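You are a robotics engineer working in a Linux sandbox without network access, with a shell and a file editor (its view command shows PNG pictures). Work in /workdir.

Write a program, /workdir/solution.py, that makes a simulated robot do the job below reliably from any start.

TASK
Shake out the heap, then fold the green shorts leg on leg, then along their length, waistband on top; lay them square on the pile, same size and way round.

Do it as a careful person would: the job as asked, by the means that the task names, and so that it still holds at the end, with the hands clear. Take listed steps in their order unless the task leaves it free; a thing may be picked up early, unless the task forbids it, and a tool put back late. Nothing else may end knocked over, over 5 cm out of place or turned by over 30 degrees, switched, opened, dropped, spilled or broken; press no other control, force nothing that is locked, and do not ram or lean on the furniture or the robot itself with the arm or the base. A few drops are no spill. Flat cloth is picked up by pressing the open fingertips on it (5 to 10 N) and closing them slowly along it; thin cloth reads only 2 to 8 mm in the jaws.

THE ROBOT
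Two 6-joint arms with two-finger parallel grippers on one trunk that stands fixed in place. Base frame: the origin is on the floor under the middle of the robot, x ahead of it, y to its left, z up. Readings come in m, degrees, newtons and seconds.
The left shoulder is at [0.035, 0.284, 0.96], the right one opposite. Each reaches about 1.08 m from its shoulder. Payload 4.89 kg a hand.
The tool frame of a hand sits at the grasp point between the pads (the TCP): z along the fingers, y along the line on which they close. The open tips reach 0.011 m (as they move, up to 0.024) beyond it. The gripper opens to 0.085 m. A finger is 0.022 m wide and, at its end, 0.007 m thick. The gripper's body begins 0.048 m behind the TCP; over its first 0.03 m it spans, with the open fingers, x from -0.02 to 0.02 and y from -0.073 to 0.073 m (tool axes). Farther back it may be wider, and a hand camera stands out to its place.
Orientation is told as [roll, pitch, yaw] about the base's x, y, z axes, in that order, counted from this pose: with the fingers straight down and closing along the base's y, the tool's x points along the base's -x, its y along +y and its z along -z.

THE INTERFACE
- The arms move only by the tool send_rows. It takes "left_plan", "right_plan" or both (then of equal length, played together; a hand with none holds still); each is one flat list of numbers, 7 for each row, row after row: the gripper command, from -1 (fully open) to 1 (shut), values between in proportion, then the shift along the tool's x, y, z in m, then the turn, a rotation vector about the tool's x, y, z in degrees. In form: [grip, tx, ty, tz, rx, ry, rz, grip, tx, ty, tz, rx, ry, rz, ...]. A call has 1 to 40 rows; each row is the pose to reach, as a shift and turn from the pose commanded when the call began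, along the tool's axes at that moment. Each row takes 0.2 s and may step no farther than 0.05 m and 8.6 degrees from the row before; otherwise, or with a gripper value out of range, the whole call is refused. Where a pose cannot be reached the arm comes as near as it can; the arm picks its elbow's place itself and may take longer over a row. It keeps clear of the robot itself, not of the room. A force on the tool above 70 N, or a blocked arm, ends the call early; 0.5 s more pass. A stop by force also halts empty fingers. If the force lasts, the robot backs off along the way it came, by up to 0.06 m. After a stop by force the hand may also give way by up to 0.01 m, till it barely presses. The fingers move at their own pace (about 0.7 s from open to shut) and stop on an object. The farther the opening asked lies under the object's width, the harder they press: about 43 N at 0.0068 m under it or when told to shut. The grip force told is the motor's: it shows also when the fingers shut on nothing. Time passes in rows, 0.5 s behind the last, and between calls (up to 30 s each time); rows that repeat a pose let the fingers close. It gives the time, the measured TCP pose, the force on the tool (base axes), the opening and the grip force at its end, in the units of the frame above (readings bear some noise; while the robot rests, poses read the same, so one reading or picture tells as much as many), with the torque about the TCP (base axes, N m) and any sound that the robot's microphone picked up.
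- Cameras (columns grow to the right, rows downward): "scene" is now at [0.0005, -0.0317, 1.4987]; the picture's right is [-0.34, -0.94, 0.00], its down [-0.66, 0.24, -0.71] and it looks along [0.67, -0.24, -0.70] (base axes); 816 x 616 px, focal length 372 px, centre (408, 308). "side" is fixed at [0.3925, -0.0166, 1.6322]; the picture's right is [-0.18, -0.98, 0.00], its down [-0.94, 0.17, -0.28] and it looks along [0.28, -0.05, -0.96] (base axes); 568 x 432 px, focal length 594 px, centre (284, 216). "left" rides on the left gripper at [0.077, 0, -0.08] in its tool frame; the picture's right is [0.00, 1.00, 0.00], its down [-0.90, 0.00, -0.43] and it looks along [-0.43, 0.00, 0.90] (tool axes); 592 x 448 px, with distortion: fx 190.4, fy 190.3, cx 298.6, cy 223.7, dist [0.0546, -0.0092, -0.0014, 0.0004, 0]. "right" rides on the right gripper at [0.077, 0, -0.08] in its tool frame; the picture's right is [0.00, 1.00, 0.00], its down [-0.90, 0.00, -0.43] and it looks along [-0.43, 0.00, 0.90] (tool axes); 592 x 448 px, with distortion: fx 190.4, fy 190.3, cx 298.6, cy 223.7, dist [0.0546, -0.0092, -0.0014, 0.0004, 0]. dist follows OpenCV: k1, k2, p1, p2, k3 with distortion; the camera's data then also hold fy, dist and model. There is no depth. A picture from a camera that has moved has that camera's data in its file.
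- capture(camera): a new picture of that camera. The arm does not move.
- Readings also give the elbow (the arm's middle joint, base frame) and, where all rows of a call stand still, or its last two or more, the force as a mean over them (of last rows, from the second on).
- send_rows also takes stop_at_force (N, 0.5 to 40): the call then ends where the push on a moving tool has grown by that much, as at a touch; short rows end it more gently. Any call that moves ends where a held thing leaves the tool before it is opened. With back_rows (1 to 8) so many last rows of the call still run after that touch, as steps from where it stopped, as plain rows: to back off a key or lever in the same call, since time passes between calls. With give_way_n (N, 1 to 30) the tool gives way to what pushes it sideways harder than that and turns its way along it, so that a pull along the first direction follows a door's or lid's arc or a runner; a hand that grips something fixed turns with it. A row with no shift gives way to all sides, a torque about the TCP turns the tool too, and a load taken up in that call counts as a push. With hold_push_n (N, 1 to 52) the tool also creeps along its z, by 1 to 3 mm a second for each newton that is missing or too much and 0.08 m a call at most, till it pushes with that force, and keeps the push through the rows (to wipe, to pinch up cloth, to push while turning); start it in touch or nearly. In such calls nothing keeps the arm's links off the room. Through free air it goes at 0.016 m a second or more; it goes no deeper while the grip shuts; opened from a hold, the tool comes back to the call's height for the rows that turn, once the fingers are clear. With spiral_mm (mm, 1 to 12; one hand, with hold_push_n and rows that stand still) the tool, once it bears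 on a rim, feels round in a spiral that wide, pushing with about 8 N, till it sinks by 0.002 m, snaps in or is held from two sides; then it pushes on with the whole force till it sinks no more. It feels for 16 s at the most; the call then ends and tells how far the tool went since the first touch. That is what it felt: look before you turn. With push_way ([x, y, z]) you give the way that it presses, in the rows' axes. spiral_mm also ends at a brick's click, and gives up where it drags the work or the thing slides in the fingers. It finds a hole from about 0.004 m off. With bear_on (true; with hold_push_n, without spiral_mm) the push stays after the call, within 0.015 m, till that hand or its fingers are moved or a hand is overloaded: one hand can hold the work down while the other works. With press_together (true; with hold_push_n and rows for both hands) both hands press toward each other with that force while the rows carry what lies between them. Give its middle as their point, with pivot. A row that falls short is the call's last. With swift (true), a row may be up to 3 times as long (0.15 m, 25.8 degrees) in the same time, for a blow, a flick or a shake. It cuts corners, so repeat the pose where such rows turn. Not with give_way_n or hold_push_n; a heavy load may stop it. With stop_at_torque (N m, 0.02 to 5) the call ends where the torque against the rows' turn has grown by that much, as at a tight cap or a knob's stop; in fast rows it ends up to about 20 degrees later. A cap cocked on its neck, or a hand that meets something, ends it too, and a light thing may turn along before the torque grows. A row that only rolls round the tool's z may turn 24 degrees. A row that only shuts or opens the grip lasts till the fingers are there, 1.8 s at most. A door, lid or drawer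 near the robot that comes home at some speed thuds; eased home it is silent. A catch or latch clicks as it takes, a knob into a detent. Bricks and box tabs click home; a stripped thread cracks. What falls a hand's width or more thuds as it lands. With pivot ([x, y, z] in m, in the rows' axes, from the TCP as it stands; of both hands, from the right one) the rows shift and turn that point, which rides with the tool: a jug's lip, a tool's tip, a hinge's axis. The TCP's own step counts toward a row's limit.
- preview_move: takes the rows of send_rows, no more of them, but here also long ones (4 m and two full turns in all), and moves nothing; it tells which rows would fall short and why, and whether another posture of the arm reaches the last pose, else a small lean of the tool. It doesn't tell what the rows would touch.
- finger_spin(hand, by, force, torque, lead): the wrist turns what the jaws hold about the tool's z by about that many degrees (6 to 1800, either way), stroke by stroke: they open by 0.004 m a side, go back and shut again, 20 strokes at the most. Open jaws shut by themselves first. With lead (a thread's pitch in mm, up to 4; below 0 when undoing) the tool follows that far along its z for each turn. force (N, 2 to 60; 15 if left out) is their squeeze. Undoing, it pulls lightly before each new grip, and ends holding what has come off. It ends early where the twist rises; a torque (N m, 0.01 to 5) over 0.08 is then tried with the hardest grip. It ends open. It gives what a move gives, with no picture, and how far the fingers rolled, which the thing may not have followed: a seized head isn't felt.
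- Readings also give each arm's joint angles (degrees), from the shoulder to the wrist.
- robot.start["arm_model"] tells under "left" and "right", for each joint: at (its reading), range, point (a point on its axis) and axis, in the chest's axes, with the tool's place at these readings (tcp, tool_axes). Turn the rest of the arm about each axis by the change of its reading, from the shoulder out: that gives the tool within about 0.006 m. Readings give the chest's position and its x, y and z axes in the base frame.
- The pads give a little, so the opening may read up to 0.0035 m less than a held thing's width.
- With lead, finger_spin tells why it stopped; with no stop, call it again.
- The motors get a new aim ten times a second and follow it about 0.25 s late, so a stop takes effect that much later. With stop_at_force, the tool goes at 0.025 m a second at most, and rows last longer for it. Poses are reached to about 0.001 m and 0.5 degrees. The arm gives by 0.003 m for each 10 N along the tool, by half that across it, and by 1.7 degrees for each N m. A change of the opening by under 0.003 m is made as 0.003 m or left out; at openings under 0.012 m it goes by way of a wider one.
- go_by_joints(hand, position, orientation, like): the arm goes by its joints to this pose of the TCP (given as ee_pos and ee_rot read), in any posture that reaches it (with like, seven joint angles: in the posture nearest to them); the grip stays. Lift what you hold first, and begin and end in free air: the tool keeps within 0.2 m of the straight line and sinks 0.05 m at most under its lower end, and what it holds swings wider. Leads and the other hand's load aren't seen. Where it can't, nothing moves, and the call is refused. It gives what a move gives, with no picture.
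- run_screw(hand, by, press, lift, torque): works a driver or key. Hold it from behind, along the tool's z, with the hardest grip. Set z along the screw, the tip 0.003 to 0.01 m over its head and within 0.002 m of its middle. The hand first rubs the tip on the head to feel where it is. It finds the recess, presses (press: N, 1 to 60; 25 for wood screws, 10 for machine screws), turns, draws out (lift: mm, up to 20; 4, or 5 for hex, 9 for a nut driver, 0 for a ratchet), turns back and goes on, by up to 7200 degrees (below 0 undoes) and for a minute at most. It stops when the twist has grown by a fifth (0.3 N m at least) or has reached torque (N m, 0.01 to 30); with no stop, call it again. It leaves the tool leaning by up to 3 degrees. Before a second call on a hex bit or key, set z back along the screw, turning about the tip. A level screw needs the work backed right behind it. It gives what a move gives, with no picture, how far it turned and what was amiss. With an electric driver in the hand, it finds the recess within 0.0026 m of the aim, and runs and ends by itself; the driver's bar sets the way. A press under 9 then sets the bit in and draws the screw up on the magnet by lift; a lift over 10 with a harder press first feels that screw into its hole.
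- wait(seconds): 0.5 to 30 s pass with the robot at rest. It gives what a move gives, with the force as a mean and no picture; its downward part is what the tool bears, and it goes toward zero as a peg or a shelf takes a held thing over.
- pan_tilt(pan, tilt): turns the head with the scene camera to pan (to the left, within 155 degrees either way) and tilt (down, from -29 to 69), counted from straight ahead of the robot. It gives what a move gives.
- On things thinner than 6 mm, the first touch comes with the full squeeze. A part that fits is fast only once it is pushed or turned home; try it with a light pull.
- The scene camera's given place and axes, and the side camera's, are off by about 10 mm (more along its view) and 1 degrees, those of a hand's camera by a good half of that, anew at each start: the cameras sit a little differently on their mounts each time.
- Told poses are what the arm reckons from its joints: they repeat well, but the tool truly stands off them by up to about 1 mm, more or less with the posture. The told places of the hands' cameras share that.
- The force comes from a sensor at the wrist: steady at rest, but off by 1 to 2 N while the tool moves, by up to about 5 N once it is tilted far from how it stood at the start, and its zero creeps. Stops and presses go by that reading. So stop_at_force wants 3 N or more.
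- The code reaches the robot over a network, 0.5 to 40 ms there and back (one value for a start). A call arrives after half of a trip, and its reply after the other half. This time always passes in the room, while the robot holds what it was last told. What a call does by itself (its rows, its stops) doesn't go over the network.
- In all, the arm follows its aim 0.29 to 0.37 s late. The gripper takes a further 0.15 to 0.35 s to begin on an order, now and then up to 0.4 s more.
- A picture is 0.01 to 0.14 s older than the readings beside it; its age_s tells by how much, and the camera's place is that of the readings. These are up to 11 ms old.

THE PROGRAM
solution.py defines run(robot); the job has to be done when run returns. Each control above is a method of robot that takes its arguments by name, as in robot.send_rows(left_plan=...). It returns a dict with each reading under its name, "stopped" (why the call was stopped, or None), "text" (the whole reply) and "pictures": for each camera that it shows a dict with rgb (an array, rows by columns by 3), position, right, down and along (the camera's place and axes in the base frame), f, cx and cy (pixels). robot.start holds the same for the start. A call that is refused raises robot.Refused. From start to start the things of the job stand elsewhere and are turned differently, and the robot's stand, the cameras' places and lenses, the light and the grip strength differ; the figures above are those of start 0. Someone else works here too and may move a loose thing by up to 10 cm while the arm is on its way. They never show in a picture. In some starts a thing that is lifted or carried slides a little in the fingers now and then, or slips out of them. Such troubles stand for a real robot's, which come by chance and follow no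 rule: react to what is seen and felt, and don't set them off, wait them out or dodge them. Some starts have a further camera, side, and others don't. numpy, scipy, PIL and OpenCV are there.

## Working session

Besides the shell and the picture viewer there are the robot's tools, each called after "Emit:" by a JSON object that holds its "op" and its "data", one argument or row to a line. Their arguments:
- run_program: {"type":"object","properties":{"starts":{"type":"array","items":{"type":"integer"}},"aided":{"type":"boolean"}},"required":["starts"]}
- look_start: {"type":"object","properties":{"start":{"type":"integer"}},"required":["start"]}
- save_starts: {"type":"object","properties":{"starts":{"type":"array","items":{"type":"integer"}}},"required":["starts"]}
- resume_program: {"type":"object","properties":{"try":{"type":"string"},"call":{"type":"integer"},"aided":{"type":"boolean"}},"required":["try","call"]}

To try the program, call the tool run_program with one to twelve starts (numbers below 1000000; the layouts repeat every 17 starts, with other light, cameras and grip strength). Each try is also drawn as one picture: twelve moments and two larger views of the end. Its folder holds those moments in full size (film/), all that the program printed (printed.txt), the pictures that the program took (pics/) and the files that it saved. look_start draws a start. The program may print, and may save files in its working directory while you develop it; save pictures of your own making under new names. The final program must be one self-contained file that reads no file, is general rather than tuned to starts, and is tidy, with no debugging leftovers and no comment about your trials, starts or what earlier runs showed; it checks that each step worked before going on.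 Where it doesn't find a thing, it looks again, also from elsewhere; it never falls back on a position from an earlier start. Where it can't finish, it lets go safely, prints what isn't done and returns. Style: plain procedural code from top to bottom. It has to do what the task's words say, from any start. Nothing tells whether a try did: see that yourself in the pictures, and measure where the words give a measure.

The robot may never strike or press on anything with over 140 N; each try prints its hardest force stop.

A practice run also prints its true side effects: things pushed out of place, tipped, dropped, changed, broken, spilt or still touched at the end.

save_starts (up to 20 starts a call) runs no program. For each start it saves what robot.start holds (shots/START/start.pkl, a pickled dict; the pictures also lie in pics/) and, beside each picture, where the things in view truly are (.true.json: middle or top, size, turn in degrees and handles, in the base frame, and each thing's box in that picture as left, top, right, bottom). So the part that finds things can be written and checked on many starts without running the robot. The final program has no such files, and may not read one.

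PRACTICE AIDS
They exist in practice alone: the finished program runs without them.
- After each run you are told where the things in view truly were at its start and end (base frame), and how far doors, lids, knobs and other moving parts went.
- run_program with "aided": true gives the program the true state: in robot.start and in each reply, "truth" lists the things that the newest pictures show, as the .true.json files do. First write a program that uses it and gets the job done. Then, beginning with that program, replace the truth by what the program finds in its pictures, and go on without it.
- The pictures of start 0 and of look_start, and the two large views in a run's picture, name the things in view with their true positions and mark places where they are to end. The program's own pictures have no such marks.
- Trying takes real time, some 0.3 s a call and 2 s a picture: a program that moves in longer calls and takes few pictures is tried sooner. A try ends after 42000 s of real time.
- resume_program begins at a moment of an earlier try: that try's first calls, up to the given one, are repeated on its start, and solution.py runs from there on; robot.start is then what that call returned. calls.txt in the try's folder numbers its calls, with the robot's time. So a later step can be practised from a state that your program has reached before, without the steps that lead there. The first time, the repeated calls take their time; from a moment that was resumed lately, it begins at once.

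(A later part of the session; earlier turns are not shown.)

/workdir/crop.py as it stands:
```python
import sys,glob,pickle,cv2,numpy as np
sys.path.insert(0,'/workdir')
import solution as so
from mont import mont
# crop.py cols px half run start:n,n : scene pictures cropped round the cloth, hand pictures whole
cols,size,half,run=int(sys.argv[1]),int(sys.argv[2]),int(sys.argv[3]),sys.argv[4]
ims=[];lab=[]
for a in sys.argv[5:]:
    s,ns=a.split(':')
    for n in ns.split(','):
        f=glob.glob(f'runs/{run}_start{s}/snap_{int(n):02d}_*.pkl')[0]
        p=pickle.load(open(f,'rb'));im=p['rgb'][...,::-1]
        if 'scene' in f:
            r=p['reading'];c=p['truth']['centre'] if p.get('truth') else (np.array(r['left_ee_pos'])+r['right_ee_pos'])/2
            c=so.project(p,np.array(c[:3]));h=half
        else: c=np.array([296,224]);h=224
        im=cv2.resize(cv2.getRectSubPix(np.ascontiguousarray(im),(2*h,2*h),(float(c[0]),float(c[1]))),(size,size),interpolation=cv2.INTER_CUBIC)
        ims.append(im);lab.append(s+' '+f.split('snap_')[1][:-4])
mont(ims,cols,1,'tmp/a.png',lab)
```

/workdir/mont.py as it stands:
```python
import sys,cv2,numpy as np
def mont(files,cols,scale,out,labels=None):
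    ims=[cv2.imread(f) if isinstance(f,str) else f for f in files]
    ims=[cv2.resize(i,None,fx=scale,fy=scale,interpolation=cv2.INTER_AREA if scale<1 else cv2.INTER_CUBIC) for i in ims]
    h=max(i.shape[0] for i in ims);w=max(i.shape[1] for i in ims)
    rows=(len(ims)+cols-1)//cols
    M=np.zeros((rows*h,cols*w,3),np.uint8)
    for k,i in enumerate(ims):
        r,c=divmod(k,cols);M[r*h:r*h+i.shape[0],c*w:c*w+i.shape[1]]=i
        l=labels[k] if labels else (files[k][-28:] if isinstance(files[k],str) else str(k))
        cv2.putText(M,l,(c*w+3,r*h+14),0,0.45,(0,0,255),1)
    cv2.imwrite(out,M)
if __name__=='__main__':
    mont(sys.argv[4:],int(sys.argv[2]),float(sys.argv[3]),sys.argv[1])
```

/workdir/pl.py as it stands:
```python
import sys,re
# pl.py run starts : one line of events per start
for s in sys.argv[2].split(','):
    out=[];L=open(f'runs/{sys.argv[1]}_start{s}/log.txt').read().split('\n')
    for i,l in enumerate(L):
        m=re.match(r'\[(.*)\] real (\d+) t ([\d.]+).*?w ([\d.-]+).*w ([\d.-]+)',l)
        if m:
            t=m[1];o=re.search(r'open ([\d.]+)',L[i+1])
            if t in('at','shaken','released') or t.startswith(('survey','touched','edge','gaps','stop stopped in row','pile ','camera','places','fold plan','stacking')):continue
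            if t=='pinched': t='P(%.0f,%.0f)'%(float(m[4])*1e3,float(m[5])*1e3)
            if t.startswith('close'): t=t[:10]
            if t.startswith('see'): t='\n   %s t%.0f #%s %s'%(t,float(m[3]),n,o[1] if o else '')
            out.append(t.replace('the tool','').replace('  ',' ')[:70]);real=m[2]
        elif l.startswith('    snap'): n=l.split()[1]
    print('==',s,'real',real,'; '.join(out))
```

```bash
cd /workdir && python pl.py 021 102,103,105,106,107,108,109,110,111,114,115,118 | cut -c1-420
```

```text
== 102 real 7924 layout 0 variant A; 
  see heap t33 #7 0.19; P(9,85); hang 0.565; P(8,2); hang 0.600; P(2,2); stretched 0.570 0.8; depth 0.43 low -0.040 back 0.43 height 0.10; spread; 
  see spread t104 #14 0.69; waist 0.95 error [0.022 0.003]; corners [[0.018, 0.014], [-0.0, 0.001]]; P(5,6); trouble the right hand has no cloth; 
  see heap t150 #17 0.31; P(8,50); hang 0.455; P(6,3); hang 0.640; P(4,2); stretched 0.569 0.7; depth 0.43 low -0.025 back 0.43 height 0.10; spread; 
  see spread t218 #24 0.71; waist 0.94 error [0.014 0.003]; corners [[0.01, 0.011], [-0.004, 0.001]]; P(7,4); stretched 0.296 0.9; smoothed; 
  see flat 0.213 [[0.056, 0.294], [-0.0, 0.253]] t261 #27 0.88; stroked left; stroked left; 
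  see flat 0.216 [[0.066, 0.298], [0.003, 0.259]] t276 #28 0.89; corners [[-0.012, 0.024], [0.002, -0.004]]; P(6,4); folded; 
  see half [0.191 0.252 0.257] [-0.502 -0.264] [0.017 0.005] 0.114 t3; stroked right; 
  see half [0.189 0.259 0.274] [-0.504 -0.286] [0.008 0.004] 0.117 t3; stroked right; 
  see half [0.186 0.262 0.274] [-0.497 -0.292] [0.01 0.004] 0.117 t32; stroked right; 
  see half [0.181 0.261 0.276] [-0.485 -0.305] [0.008 0.001] 0.115 t3; pushed [ 0.001 -0.14 ]; 
  see half [0.18 0.261 0.276] [-0.485 -0.304] [0.008 0.001] 0.115 t35; sides [-0.219 -0.031] edge -0.259; P(8,8); stretched 0.188 1.6; pack up; on pile; 
  see stacked [-0.012 -0.291] [0.26 0.014] t380 #40 0.29; pushed [-0.001 0.145]; end offset [0.003 0.007]
== 103 real 5899 layout 1 variant A; pushed [0.04 0.145]; 
  see heap t47 #8 0.19; P(7,85); hang 0.585; P(5,8); hang 0.645; P(6,2); stretched 0.571 1.1; depth 0.41 low 0.018 back 0.41 height 0.10; spread; 
  see spread t125 #15 0.71; waist 0.96 error [0.014 0.003]; corners [[0.002, 0.01], [-0.001, -0.002]]; P(5,6); stretched 0.317 2.8; smoothed; 
  see flat 0.227 [[0.021, 0.282], [0.043, 0.297]] t168 #18 0.94; corners [[0.013, -0.001], [0.001, 0.007]]; P(4,2); folded; 
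  see half [0.189 0.266 0.283] [-0.49 -0.298] [0.012 0.007] 0.122 t19; stroked right; 
  see half [0.178 0.269 0.276] [-0.481 -0.304] [0.012 0.003] 0.115 t2; stroked right; 
  see half [0.177 0.268 0.276] [-0.486 -0.301] [0.011 0.002] 0.115 t2; stroked right; 
  see half [0.19 0.275 0.282] [-0.485 -0.314] [0.011 0.004] 0.119 t22; pushed [-0.045 -0.237]; 
  see half [0.19 0.274 0.283] [-0.486 -0.314] [0.011 0.003] 0.119 t24; sides [-0.217 -0.031] edge -0.267; P(13,10); stretched 0.189 -0.5; pack up; on pile; 
  see stacked [-0.011 -0.292] [0.258 0.013] t274 #30 0.3; pushed [0.003 0.096]; end offset [0.  0.006]
== 105 real 6803 layout 3 variant B; pushed [-0.038 0.196]; 
  see heap t52 #8 0.19; P(8,85); hang 0.350; P(5,7); hang 0.470; P(3,6); stretched 0.410 1.2; depth 0.40 low -0.134 back 0.40 height 0.10; spread; 
  see spread t121 #15 0.58; no waist; P(3,3); stretched 0.569 0.9; depth 0.47 low -0.016 back 0.45 height 0.13; spread; 
  see spread t151 #18 0.69; waist 0.97 error [0.006 0.011]; corners [[-0.001, 0.002], [0.008, -0.004]]; P(4,5); stretched 0.321 0.6; smoothed; 
  see flat 0.225 [[0.027, 0.287], [0.026, 0.278]] t192 #21 0.93; corners [[0.013, -0.001], [0.02, 0.008]]; P(4,4); folded; 
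  see half [0.187 0.261 0.255] [-0.5  -0.282] [0.008 0.002] 0.114 t21; stroked right; 
  see half [0.186 0.26 0.256] [-0.495 -0.286] [0.008 0.  ] 0.113 t226; stroked right; 
  see half [0.187 0.261 0.255] [-0.496 -0.281] [0.007 0.002] 0.113 t2; stroked right; 
  see half [0.184 0.265 0.258] [-0.49 -0.296] [0.01 0.005] 0.116 t245; pushed [ 0.024 -0.24 ]; 
  see half [0.185 0.263 0.258] [-0.487 -0.303] [0.011 0.005] 0.115 t2; sides [-0.218 -0.03 ] edge -0.268; P(7,5); stretched 0.194 0.9; pack up; on pile; 
  see stacked [-0.005 -0.294] [0.261 0.012] t298 #33 0.29; pushed [0.011 0.047]; end offset [-0.   0.001]
== 106 real 7601 layout 4 variant B; 
  see heap t36 #7 0.19; P(9,85); hang 0.590; P(7,6); hang 0.600; P(9,5); stretched 0.568 2.7; depth 0.27 low -0.069 back 0.27 height 0.10; spread; 
  see spread t109 #14 0.34; no waist; P(9,6); stretched 0.417 0.9; depth 0.60 low -0.088 back 0.45 height 0.30; spread; 
  see spread t136 #17 0.55; no waist; P(3,9); stretched 0.569 1.3; depth 0.49 low -0.026 back 0.45 height 0.15; spread; 
  see spread t168 #20 0.6; no waist; P(3,6); stretched 0.569 1.2; depth 0.48 low -0.121 back 0.45 height 0.13; spread; 
  see spread t196 #23 0.51; no waist; P(3,4); stretched 0.570 0.8; depth 0.46 low -0.072 back 0.45 height 0.11; spread; 
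  see spread t223 #26 0.46; no waist; P(3,7); stretched 0.570 1.8; depth 0.48 low -0.138 back 0.45 height 0.14; spread; 
  see spread t254 #29 0.4; no waist; trouble the waistband does not show; end offset [0. 0.]
== 107 real 8302 layout 5 variant C; pushed [-0.005 0.15 ]; 
  see heap t48 #8 0.19; P(6,85); hang 0.665; P(5,10); hang 0.560; P(3,3); stretched 0.556 2.0; depth 0.39 low -0.076 back 0.39 height 0.10; spread; 
  see spread t124 #16 0.39; no waist; P(3,3); stretched 0.556 1.2; depth 0.35 low -0.092 back 0.35 height 0.10; spread; 
  see spread t152 #19 0.31; no waist; P(3,8); stretched 0.546 1.8; depth 0.38 low -0.116 back 0.38 height 0.10; spread; 
  see spread t180 #22 0.29; no waist; P(3,5); stretched 0.560 2.0; depth 0.33 low -0.083 back 0.33 height 0.10; spread; 
  see spread t211 #25 0.27; no waist; P(2,8); stretched 0.522 1.6; depth 0.39 low -0.143 back 0.39 height 0.10; spread; 
  see spread t240 #28 0.25; no waist; P(2,3); stretched 0.561 2.2; depth 0.32 low -0.082 back 0.32 height 0.10; spread; 
  see spread t272 #31 0.24; no waist; trouble the waistband does not show; pushed [ 0.004 -0.152]; end offset [ 0.001 -0.005]
== 108 real 7952 layout 6 variant C; 
  see heap t32 #7 0.19; P(8,85); hang 0.600; P(6,7); hang 0.680; P(4,6); stretched 0.569 1.4; depth 0.42 low 0.017 back 0.42 height 0.10; spread; 
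  see spread t101 #14 0.68; waist 0.97 error [0.01 0.006]; corners [[-0.002, 0.007], [0.001, -0.005]]; P(5,6); trouble the right hand has no cloth; 
  see heap t145 #17 0.23; P(12,50); hang 0.465; P(10,3); hang 0.720; P(6,3); stretched 0.570 1.9; depth 0.42 low 0.013 back 0.42 height 0.10; spread; 
  see spread t220 #24 0.68; waist 0.93 error [0.039 0.003]; corners [[0.034, 0.013], [0.001, -0.001]]; P(7,5); stretched 0.295 0.5; smoothed; 
  see flat 0.219 [[0.016, 0.273], [0.022, 0.27]] t262 #27 0.9; corners [[0.038, 0.009], [0.009, 0.009]]; P(7,3); folded; 
  see half [0.189 0.272 0.294] [-0.472 -0.312] [0.009 0.004] 0.121 t2; stroked right; 
  see half [0.178 0.258 0.261] [-0.473 -0.299] [0.008 0.005] 0.111 t2; stroked right; 
  see half [0.181 0.256 0.26 ] [-0.476 -0.297] [0.009 0.004] 0.112 t3; stroked right; 
  see half [0.187 0.26 0.262] [-0.471 -0.298] [0.009 0.006] 0.112 t31; pushed [-0.019 -0.174]; pushed [-0.057 -0.017]; 
  see half [0.186 0.259 0.26 ] [-0.475 -0.297] [0.009 0.005] 0.112 t3; sides [-0.214 -0.029] edge -0.259; P(12,10); stretched 0.192 0.8; pack up; on pile; 
  see stacked [-0.011 -0.293] [0.26 0.011] t379 #40 0.3; pushed [0.025 0.178]; pushed [0.061 0.013]; end offset [-0.   0.002]
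== 109 real 7480 layout 7 variant A; pushed [-0.059 0.191]; 
  see heap t49 #8 0.19; P(5,85); hang 0.550; P(4,4); hang 0.625; P(4,3); stretched 0.570 1.6; depth 0.25 low -0.043 back 0.25 height 0.10; spread; 
  see spread t122 #15 0.4; no waist; P(4,5); stretched 0.389 0.7; depth 0.56 low -0.063 back 0.45 height 0.24; spread; 
  see spread t147 #18 0.58; no waist; P(4,3); stretched 0.569 1.8; depth 0.47 low -0.038 back 0.45 height 0.12; spread; 
  see spread t178 #21 0.66; waist 1.00 error [0.015 0.01 ]; corners [[0.004, 0.001], [-0.0, 0.008]]; P(6,5); stretched 0.309 2.6; smoothed; 
  see flat 0.192 [[0.04, 0.212], [0.025, 0.278]] t218 #24 0.81; stroked left; stroked left; 
  see flat 0.215 [[0.041, 0.289], [0.029, 0.281]] t232 #25 0.9; corners [[-0.006, -0.004], [-0.005, -0.004]]; P(4,4); folded; 
  see half [0.196 0.263 0.255] [-0.484 -0.291] [0.011 0.005] 0.116 t2; stroked right; 
  see half [0.191 0.263 0.255] [-0.481 -0.31 ] [0.007 0.004] 0.116 t2; stroked right; 
  see half [0.191 0.265 0.254] [-0.481 -0.31 ] [0.008 0.004] 0.116 t2; stroked right; 
  see half [0.181 0.254 0.253] [-0.475 -0.303] [0.005 0.002] 0.111 t2; pushed [-0.029 -0.258]; 
  see half [0.183 0.256 0.254] [-0.476 -0.304] [0.003 0.002] 0.111 t3; sides [-0.221 -0.03 ] edge -0.255; P(9,6); stretched 0.197 2.3; pack up; on pile; 
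  see stacked [-0.008 -0.295] [0.258 0.008] t333 #37 0.3; pushed [0.084 0.069]; end offset [-0.004 -0.002]
== 110 real 6558 layout 8 variant C; 
  see heap t35 #7 0.18; P(6,85); hang 0.595; P(6,5); hang 0.605; P(3,4); stretched 0.559 1.5; depth 0.38 low -0.086 back 0.38 height 0.10; spread; 
  see spread t107 #14 0.47; no waist; P(3,3); stretched 0.568 1.2; depth 0.47 low -0.025 back 0.44 height 0.13; spread; 
  see spread t139 #17 0.64; waist 0.96 error [0.016 0.006]; corners [[0.004, 0.01], [-0.003, -0.01]]; P(5,4); stretched 0.320 2.6; smoothed; 
  see flat 0.229 [[0.008, 0.259], [0.051, 0.313]] t181 #20 0.91; corners [[0.023, 0.014], [0.008, 0.003]]; P(4,8); folded; 
  see half [0.192 0.272 0.285] [-0.474 -0.305] [0.006 0.005] 0.118 t2; stroked right; 
  see half [0.184 0.265 0.272] [-0.468 -0.303] [0.006 0.001] 0.113 t2; stroked right; 
  see half [0.181 0.264 0.275] [-0.467 -0.303] [0.005 0.003] 0.113 t2; stroked right; 
  see half [0.187 0.273 0.279] [-0.483 -0.319] [0.007 0.002] 0.120 t2; pushed [-0.029 -0.106]; 
  see half [0.188 0.275 0.278] [-0.484 -0.317] [0.006 0.001] 0.120 t2; sides [-0.222 -0.03 ] edge -0.272; P(9,10); stretched 0.193 1.3; pack up; on pile; 
  see stacked [-0.008 -0.296] [0.266 0.012] t286 #32 0.29; pushed [0.028 0.108]; end offset [0.003 0.008]
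== 111 real 5846 layout 9 variant A; pushed [-0.013 0.2 ]; 
  see heap t49 #8 0.19; P(8,85); hang 0.585; P(6,3); hang 0.655; P(7,2); stretched 0.569 1.1; depth 0.39 low 0.058 back 0.39 height 0.10; spread; 
  see spread t126 #15 0.69; waist 0.98 error [0.008 0.005]; corners [[0.003, -0.005], [-0.006, 0.002]]; P(3,4); stretched 0.316 2.0; smoothed; 
  see flat 0.209 [[0.028, 0.286], [0.029, 0.277]] t169 #18 0.92; corners [[-0.007, -0.013], [0.004, 0.015]]; P(5,3); folded; 
  see half [0.185 0.24 0.251] [-0.489 -0.253] [0.015 0.013] 0.109 t19; stroked right; 
  see half [0.184 0.242 0.252] [-0.491 -0.254] [0.014 0.012] 0.109 t2; stroked right; 
  see half [0.182 0.244 0.253] [-0.491 -0.256] [0.005 0.012] 0.108 t2; stroked right; 
  see half [0.179 0.241 0.248] [-0.464 -0.275] [0.005 0.004] 0.103 t2; pushed [ 0.017 -0.279]; 
  see half [0.177 0.24 0.248] [-0.466 -0.273] [0.005 0.001] 0.103 t24; sides [-0.214 -0.03 ] edge -0.242; P(9,10); stretched 0.191 2.1; pack up; on pile; 
  see stacked [-0.008 -0.285] [0.265 0.019] t275 #30 0.29; pushed [-0.003 0.087]; end offset [-0.   0.008]
== 114 real 7651 layout 12 variant B; 
  see heap t34 #7 0.18; P(6,85); hang 0.665; P(5,5); hang 0.530; P(7,4); stretched 0.501 2.8; depth 0.40 low -0.056 back 0.40 height 0.10; spread; 
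  see spread t106 #15 0.4; no waist; P(6,3); stretched 0.492 1.7; depth 0.42 low 0.009 back 0.42 height 0.10; spread; 
  see spread t135 #18 0.48; no waist; P(5,3); stretched 0.393 1.4; depth 0.57 low 0.059 back 0.45 height 0.25; spread; 
  see spread t162 #21 0.54; no waist; P(3,3); stretched 0.570 1.5; depth 0.48 low 0.023 back 0.45 height 0.15; spread; 
  see spread t193 #24 0.55; no waist; P(5,3); stretched 0.495 1.9; depth 0.50 low 0.128 back 0.45 height 0.17; spread; 
  see spread t222 #27 0.44; no waist; P(5,3); stretched 0.571 2.0; depth 0.45 low 0.045 back 0.45 height 0.10; spread; 
  see spread t255 #30 0.45; no waist; trouble the waistband does not show; end offset [0. 0.]
== 115 real 4199 layout 13 variant B; 
  see heap t38 #7 0.19; P(9,85); hang 0.565; P(6,3); hang 0.720; P(4,3); stretched 0.569 1.7; depth 0.43 low -0.015 back 0.43 height 0.10; spread; 
  see spread t110 #14 0.71; waist 0.90 error [0.021 0.012]; corners [[0.013, 0.014], [0.001, -0.003]]; P(6,6); stretched 0.297 0.9; smoothed; 
  see flat 0.213 [[0.05, 0.281], [0.024, 0.274]] t151 #17 0.89; stroked left; stroked left; 
  see flat 0.189 [[0.058, 0.229], [0.023, 0.277]] t165 #18 0.8; trouble the shorts do not lie flat; end offset [0. 0.]
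== 118 real 6928 layout 16 variant C; pushed [0.024 0.148]; 
  see heap t48 #8 0.19; P(10,85); hang 0.585; P(7,5); hang 0.720; P(4,2); stretched 0.570 0.8; depth 0.46 low -0.003 back 0.42 height 0.15; spread; 
  see spread t122 #15 0.75; waist 0.99 error [0.008 0.004]; corners [[0.008, 0.003], [0.001, 0.002]]; P(5,5); trouble the right hand has no cloth; 
  see heap t165 #18 0.26; P(8,50); hang 0.550; P(4,7); hang 0.670; P(9,3); stretched 0.570 1.4; depth 0.43 low -0.030 back 0.42 height 0.11; spread; 
  see spread t240 #25 0.71; waist 0.94 error [0.017 0.005]; corners [[0.019, 0.009], [0.001, 0.005]]; P(6,5); stretched 0.303 -0.1; smoothed; 
  see flat 0.175 [[0.049, 0.197], [0.019, 0.27]] t281 #28 0.75; stroked left; stroked left; 
  see flat 0.178 [[0.052, 0.208], [0.018, 0.269]] t296 #29 0.76; trouble the shorts do not lie flat; pushed [-0.026 -0.148]; end offset [-0.002 -0.005]
```

```bash
cd /workdir && for s in 102 103 105 108 109 110 111; do echo -n "$s: "; ls runs/021_start$s | grep snap | sed 's/snap_//; s/.pkl//' | tail -16 | tr '\n' ' '; echo; done; python sk.py 021 102,103,105,108,109,110,111 | grep -v -e pinched -e folded -e "^stroked" | cut -c1-125
```

```text
102: 27_left_released 28_left_stroked 29_scene_pinched 30_right_released 31_right_stroked 32_right_stroked 33_left_stroked 34_left_see 35_left_pushed 36_left_stacking 37_scene_stretched 38_scene_pack 39_left_released 40_scene_released 41_left_see 42_left_pushed 
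103: 17_scene_shaken 18_left_released 19_scene_pinched 20_right_released 21_right_stroked 22_right_stroked 23_left_stroked 24_left_see 25_left_pushed 26_left_stacking 27_scene_stretched 28_scene_pack 29_left_released 30_scene_released 31_left_see 32_left_pushed 
105: 20_scene_shaken 21_left_released 22_scene_pinched 23_right_released 24_right_stroked 25_right_stroked 26_left_stroked 27_left_see 28_left_pushed 29_left_stacking 30_scene_stretched 31_scene_pack 32_left_released 33_scene_released 34_left_see 35_left_pushed 
108: 28_scene_pinched 29_right_released 30_right_stroked 31_right_stroked 32_left_stroked 33_left_see 34_left_pushed 35_left_pushed 36_left_stacking 37_scene_stretched 38_scene_pack 39_left_released 40_scene_released 41_left_see 42_left_pushed 43_left_pushed 
109: 24_left_released 25_left_stroked 26_scene_pinched 27_right_released 28_right_stroked 29_right_stroked 30_left_stroked 31_left_see 32_left_pushed 33_left_stacking 34_scene_stretched 35_scene_pack 36_left_released 37_scene_released 38_left_see 39_left_pushed 
110: 19_scene_shaken 20_left_released 21_scene_pinched 22_right_released 23_right_stroked 24_right_stroked 25_left_stroked 26_left_see 27_left_pushed 28_left_stacking 29_scene_stretched 30_scene_pack 31_left_released 32_scene_released 33_left_see 34_left_pushed 
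111: 17_scene_shaken 18_left_released 19_scene_pinched 20_right_released 21_right_stroked 22_right_stroked 23_left_stroked 24_left_see 25_left_pushed 26_left_stacking 27_scene_stretched 28_scene_pack 29_left_released 30_scene_released 31_left_see 32_left_pushed 
== 102
see flat   HL -477  248  7 | HR -469 -265 21 | WL  -19  166 11 | WR   -8 -149  1 | N  -11   25  1 0.88 0.776 [-0.9, 0.6, -0.4
see flat   HL -474  260  6 | HR -469 -266 20 | WL  -21  169 11 | WR   -8 -149  1 | N  -11   25  1 0.89 0.774 [-0.8, 0.4, -0.6
see half   HL -433 -204 16 | HR -465 -262 25 | WL   -5  -85 25 | WR   -7 -150  2 | N   -6   25  2 0.47 0.778 [0.191 0.252 0.2
see half   HL -430 -278 18 | HR -469 -267 18 | WL    0 -104 21 | WR   -8 -151  2 | N   -6   24  2 0.48 0.778 [0.189 0.259 0.2
see half   HL -430 -278 18 | HR -469 -267 18 | WL   -2 -108 21 | WR   -8 -151  2 | N   -6   24  4 0.48 0.777 [0.186 0.262 0.2
see half   HL -438 -272 18 | HR -475 -259 16 | WL    5 -164 18 | WR  -13 -198  1 | N   14  -22 11 0.48 0.772 [0.181 0.261 0.2
== 103
see flat   HL -470  279 15 | HR -471 -288 15 | WL   -7  165  9 | WR   -1 -179  2 | N   11    4  2 0.94 0.775 [0.4, 0.5, -0.1]
see half   HL -477 -218  4 | HR -462 -286 15 | WL  -37 -101 24 | WR    3 -170  2 | N   13    8  8 0.52 0.795 [0.189 0.266 0.2
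see half   HL -476 -300 14 | HR -463 -295  3 | WL  -33 -169 25 | WR    4 -170  2 | N    8  -28 31 0.49 0.774 [0.178 0.269 0.2
see half   HL -476 -300 14 | HR -463 -295  3 | WL  -33 -169 25 | WR    4 -170  2 | N    8  -28 31 0.49 0.774 [0.177 0.268 0.2
see half   HL -476 -300 14 | HR -463 -295  3 | WL  -27 -196 29 | WR    3 -173  2 | N   12  -38 27 0.49 0.778 [0.19  0.275 0.2
== 105
see flat   HL -483  279 15 | HR -489 -276  4 | WL  -11  159  1 | WR  -21 -182  1 | N    2   -6  2 0.93 0.765 [-0.4, 0.4, 0.7]
see half   HL -487 -215 13 | HR -484 -276  5 | WL  -39 -106 20 | WR  -19 -181  4 | N    5   -9 15 0.48 0.783 [0.187 0.261 0.2
see half   HL -486 -215 16 | HR -484 -276  5 | WL  -39 -106 20 | WR  -19 -181  4 | N    5   -9 15 0.48 0.783 [0.186 0.26  0.2
see half   HL -486 -215 16 | HR -484 -276  5 | WL  -37 -111 23 | WR  -19 -181  4 | N    5   -9 14 0.48 0.783 [0.187 0.261 0.2
see half   HL -486 -215 16 | HR -484 -276  5 | WL  -32 -174 35 | WR  -22 -186  1 | N    7  -21 17 0.47 0.775 [0.184 0.265 0.2
== 108
see flat   HL -467  254 23 | HR -487 -258 13 | WL  -42  163  1 | WR  -12 -168  2 | N   -3    9  2 0.9 0.77 [0.0, -0.2, 0.0] [
see half   HL -459 -189 12 | HR -481 -251 14 | WL  -47  -96 10 | WR  -10 -161  2 | N    6    9  4 0.5 0.785 [0.189 0.272 0.29
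see half   HL -457 -246 21 | HR -481 -254 13 | WL  -51 -120 20 | WR  -10 -162  2 | N    6    5 12 0.46 0.78 [0.178 0.258 0.26
see half   HL -457 -246 21 | HR -481 -254 13 | WL  -51 -120 20 | WR  -10 -162  2 | N    6    5 12 0.46 0.78 [0.181 0.256 0.26
see half   HL -457 -246 21 | HR -481 -254 13 | WL  -45 -153 40 | WR  -11 -165  2 | N    5   -1 16 0.46 0.78 [0.187 0.26  0.26
== 109
see flat   HL -487  139  5 | HR -481 -274 16 | WL  -15  187  6 | WR  -11 -159  1 | N  -13   16  2 0.81 0.768 [-0.5, -0.3, 0.3
see flat   HL -471  300  6 | HR -481 -274 16 | WL  -12  186  2 | WR  -11 -159  1 | N  -13   16  2 0.9 0.768 [0.1, -0.2, 0.1] 
see half   HL -463 -204 14 | HR -481 -282 17 | WL  -46  -81 14 | WR  -12 -158  2 | N  -17   18  4 0.47 0.781 [0.196 0.263 0.2
see half   HL -459 -290 14 | HR -481 -284 15 | WL  -35 -122 39 | WR  -12 -159  1 | N  -17   18  4 0.48 0.779 [0.191 0.263 0.2
see half   HL -459 -290 14 | HR -481 -284 15 | WL  -35 -122 39 | WR  -12 -159  1 | N  -17   18  4 0.48 0.779 [0.191 0.265 0.2
see half   HL -459 -290 14 | HR -481 -284 15 | WL  -28 -145 44 | WR  -12 -160  1 | N  -17   13  9 0.47 0.784 [0.181 0.254 0.2
== 110
see flat   HL -484  271 11 | HR -471 -292 15 | WL  -10  170 13 | WR   -6 -175  1 | N   -5   -2  2 0.91 0.77 [-0.1, 0.0, -0.4]
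see half   HL -469 -217 12 | HR -466 -294 15 | WL  -28 -151 23 | WR   -6 -165  2 | N   -7    4  7 0.5 0.776 [0.192 0.272 0.28
see half   HL -468 -235 19 | HR -466 -294 15 | WL  -26 -158 25 | WR   -6 -165  1 | N   -8    0 15 0.48 0.782 [0.184 0.265 0.2
see half   HL -468 -235 19 | HR -466 -294 15 | WL  -26 -158 25 | WR   -6 -165  1 | N   -8    0 15 0.48 0.782 [0.181 0.264 0.2
see half   HL -468 -235 19 | HR -466 -294 15 | WL  -26 -169 28 | WR   -6 -167  1 | N   -5   -4 16 0.48 0.782 [0.187 0.273 0.2
== 111
see flat   HL -485  266 15 | HR -477 -296 16 | WL  -15  175  6 | WR  -13 -175  1 | N  -27    3  1 0.92 0.767 [-0.1, 0.6, -0.3
see half   HL -462 -215 23 | HR -474 -293 15 | WL  -37  -75 13 | WR  -13 -174  4 | N  -22    8  3 0.47 0.78 [0.185 0.24  0.25
see half   HL -460 -235 21 | HR -473 -295 15 | WL  -37  -75 13 | WR  -13 -174  4 | N  -22    8  3 0.47 0.78 [0.184 0.242 0.25
see half   HL -447 -211 21 | HR -473 -295 16 | WL  -35 -117 45 | WR  -14 -175  3 | N  -22    7  5 0.47 0.787 [0.182 0.244 0.2
see half   HL -447 -211 21 | HR -473 -294 16 | WL   -5 -181 25 | WR  -15 -183  2 | N  -19   -7 16 0.46 0.779 [0.179 0.241 0.2
```

```bash
cd /workdir && python tv.py 6 320 021 102:28,30,31,32,33,39p 103:18,20,21,22,23,29p 109:25,27,28,29,30,36p 111:18,20,21,22,23,29p && cp tmp/a.png tmp/b.png && python tv.py 6 320 021 105:21,23,24,25,26,32p 108:27,29,30,31,32,39p 110:20,22,23,24,25,31p
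```

```text
(no output)
```

View /workdir/tmp/b.png

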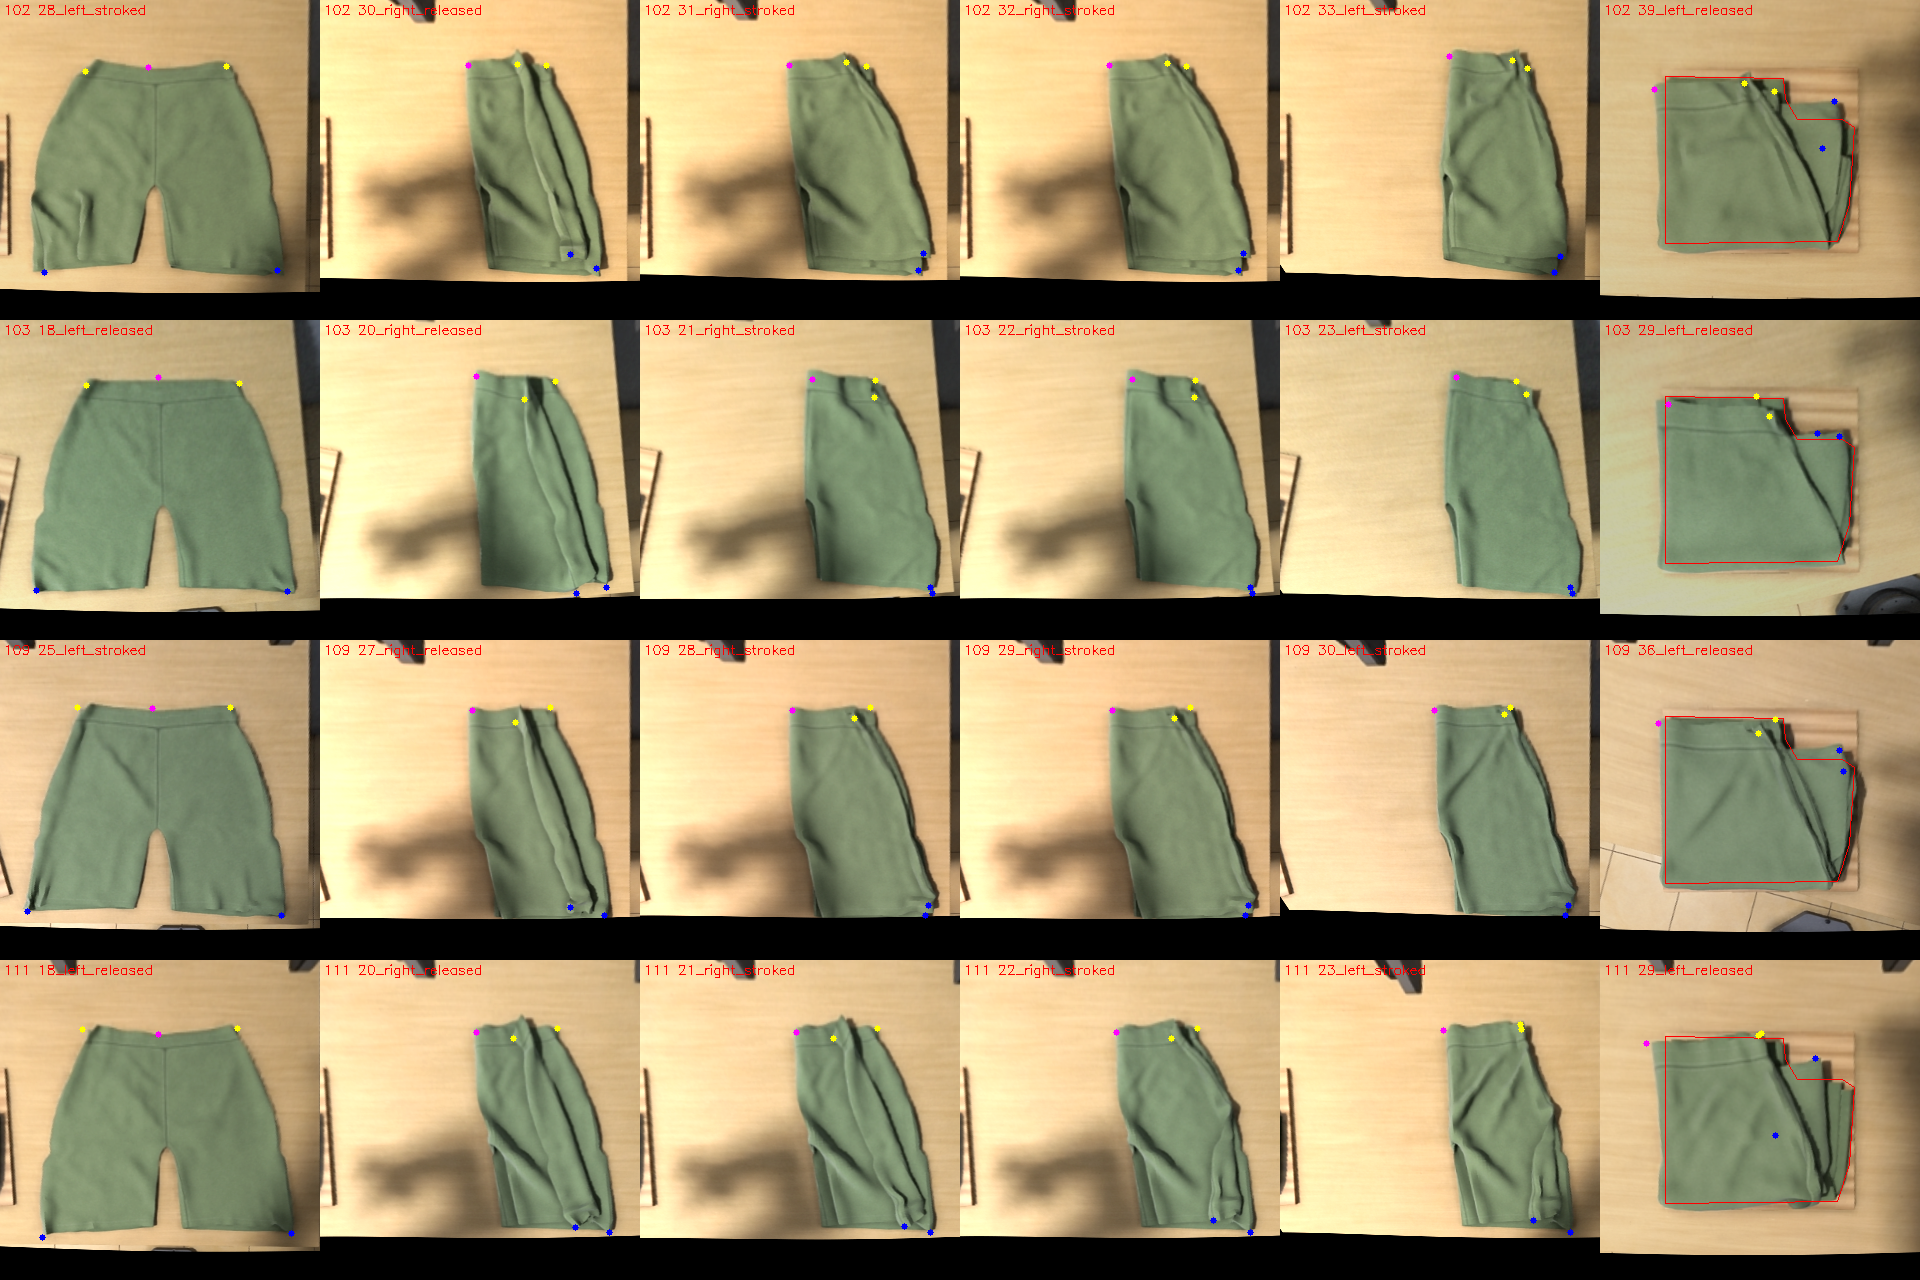

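View /workdir/tmp/a.png

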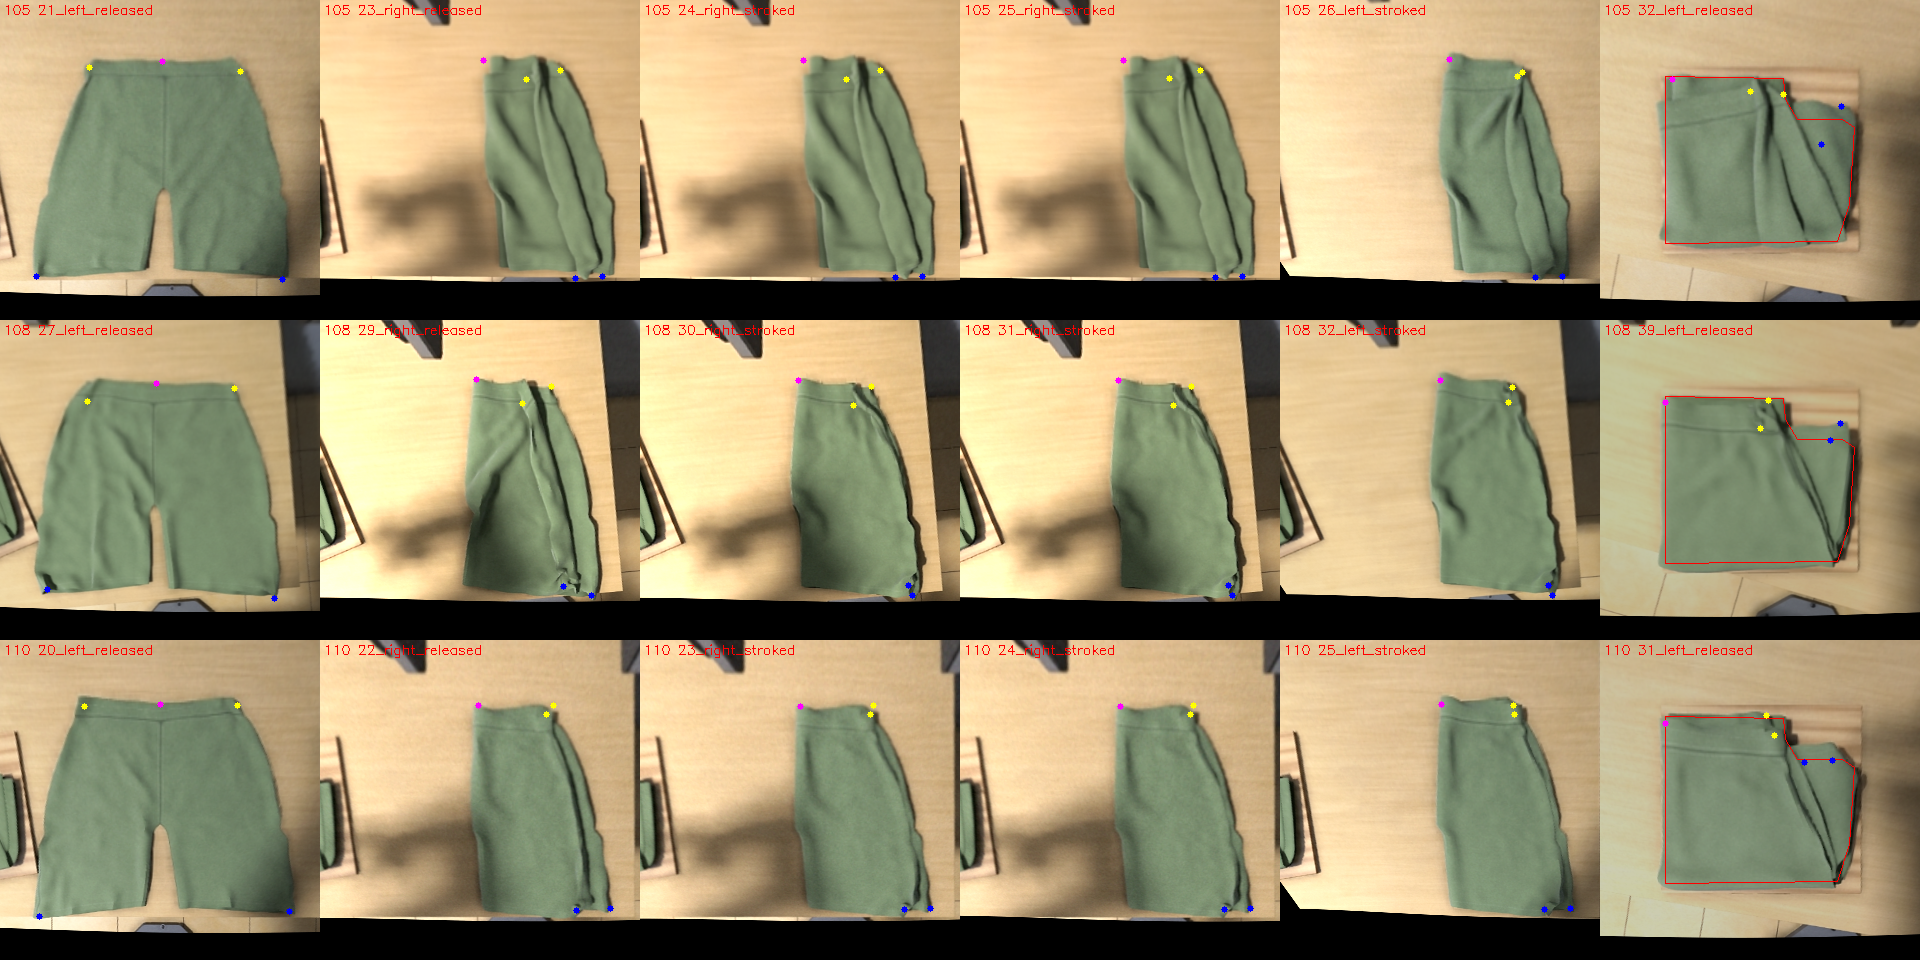

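```bash
cd /workdir && python crop.py 6 320 150 021 106:13,16,19,22,25,28 107:15,18,21,24,27,30 114:14,17,20,23,26,29 && cp tmp/a.png tmp/b.png && python tv.py 6 320 021 106:14,17,20,23,26,29 107:16,19,22,25,28,31 114:15,18,21,24,27,30; ls runs/021_start107 | head -40 | tr '\n' ' '
```

```text
calls.txt film film.png log.txt pics printed.txt snap_01_left_layout.pkl snap_02_right_layout.pkl snap_03_scene_layout.pkl snap_04_left_touched.pkl snap_05_left_pile.pkl snap_06_left_places.pkl snap_07_left_pushed.pkl snap_08_right_pile.pkl snap_09_scene_shaken.pkl snap_10_right_hang.pkl snap_11_right_hang.pkl snap_12_scene_shaken.pkl snap_13_left_hang.pkl snap_14_scene_shaken.pkl snap_15_scene_spread.pkl snap_16_right_released.pkl snap_17_scene_shaken.pkl snap_18_scene_spread.pkl snap_19_right_released.pkl snap_20_scene_shaken.pkl snap_21_scene_spread.pkl snap_22_right_released.pkl snap_23_scene_shaken.pkl snap_24_scene_spread.pkl snap_25_right_released.pkl snap_26_scene_shaken.pkl snap_27_scene_spread.pkl snap_28_right_released.pkl snap_29_scene_shaken.pkl snap_30_scene_spread.pkl snap_31_right_released.pkl snap_32_left_released.pkl snap_33_left_pushed.pkl solution.py 
```

View /workdir/tmp/a.png

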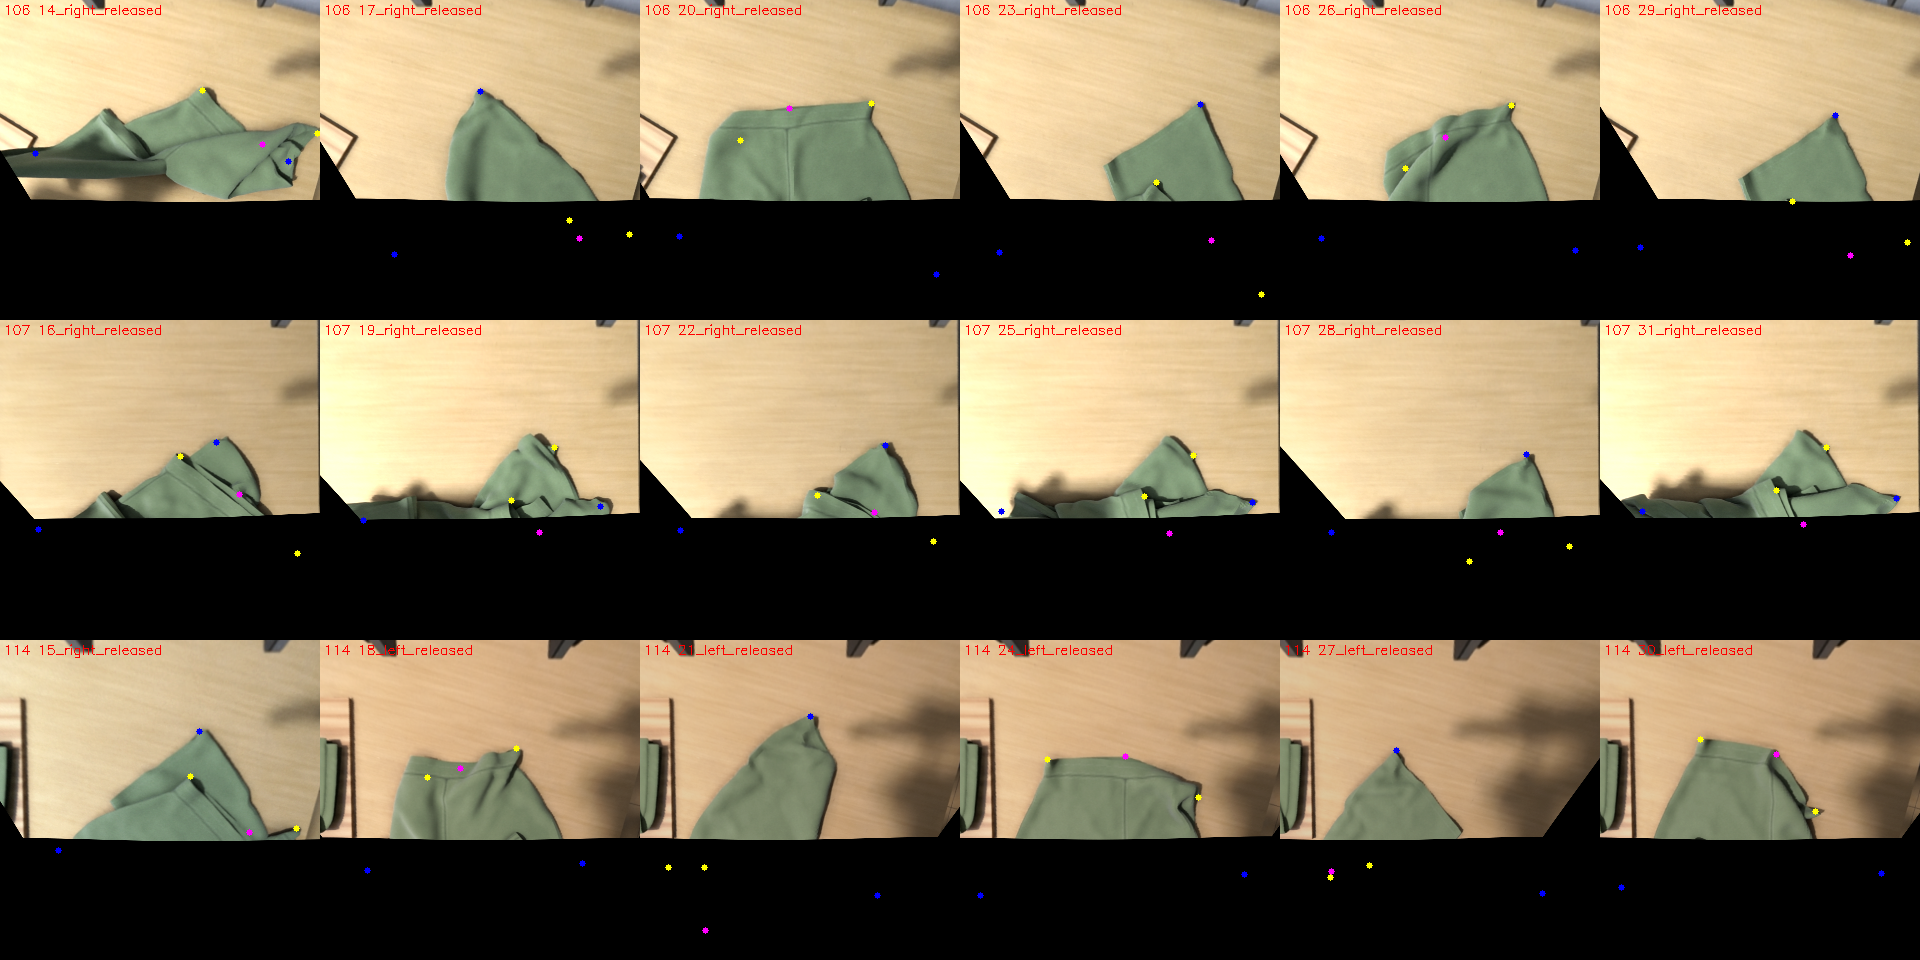

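```bash
cd /workdir && python crop.py 6 320 190 021 106:12,15,18,21,24,27 107:14,17,20,23,26,29 114:13,16,19,22,25,28 103:13 105:13,16 109:13,16,19
```

```text
(no output)
```

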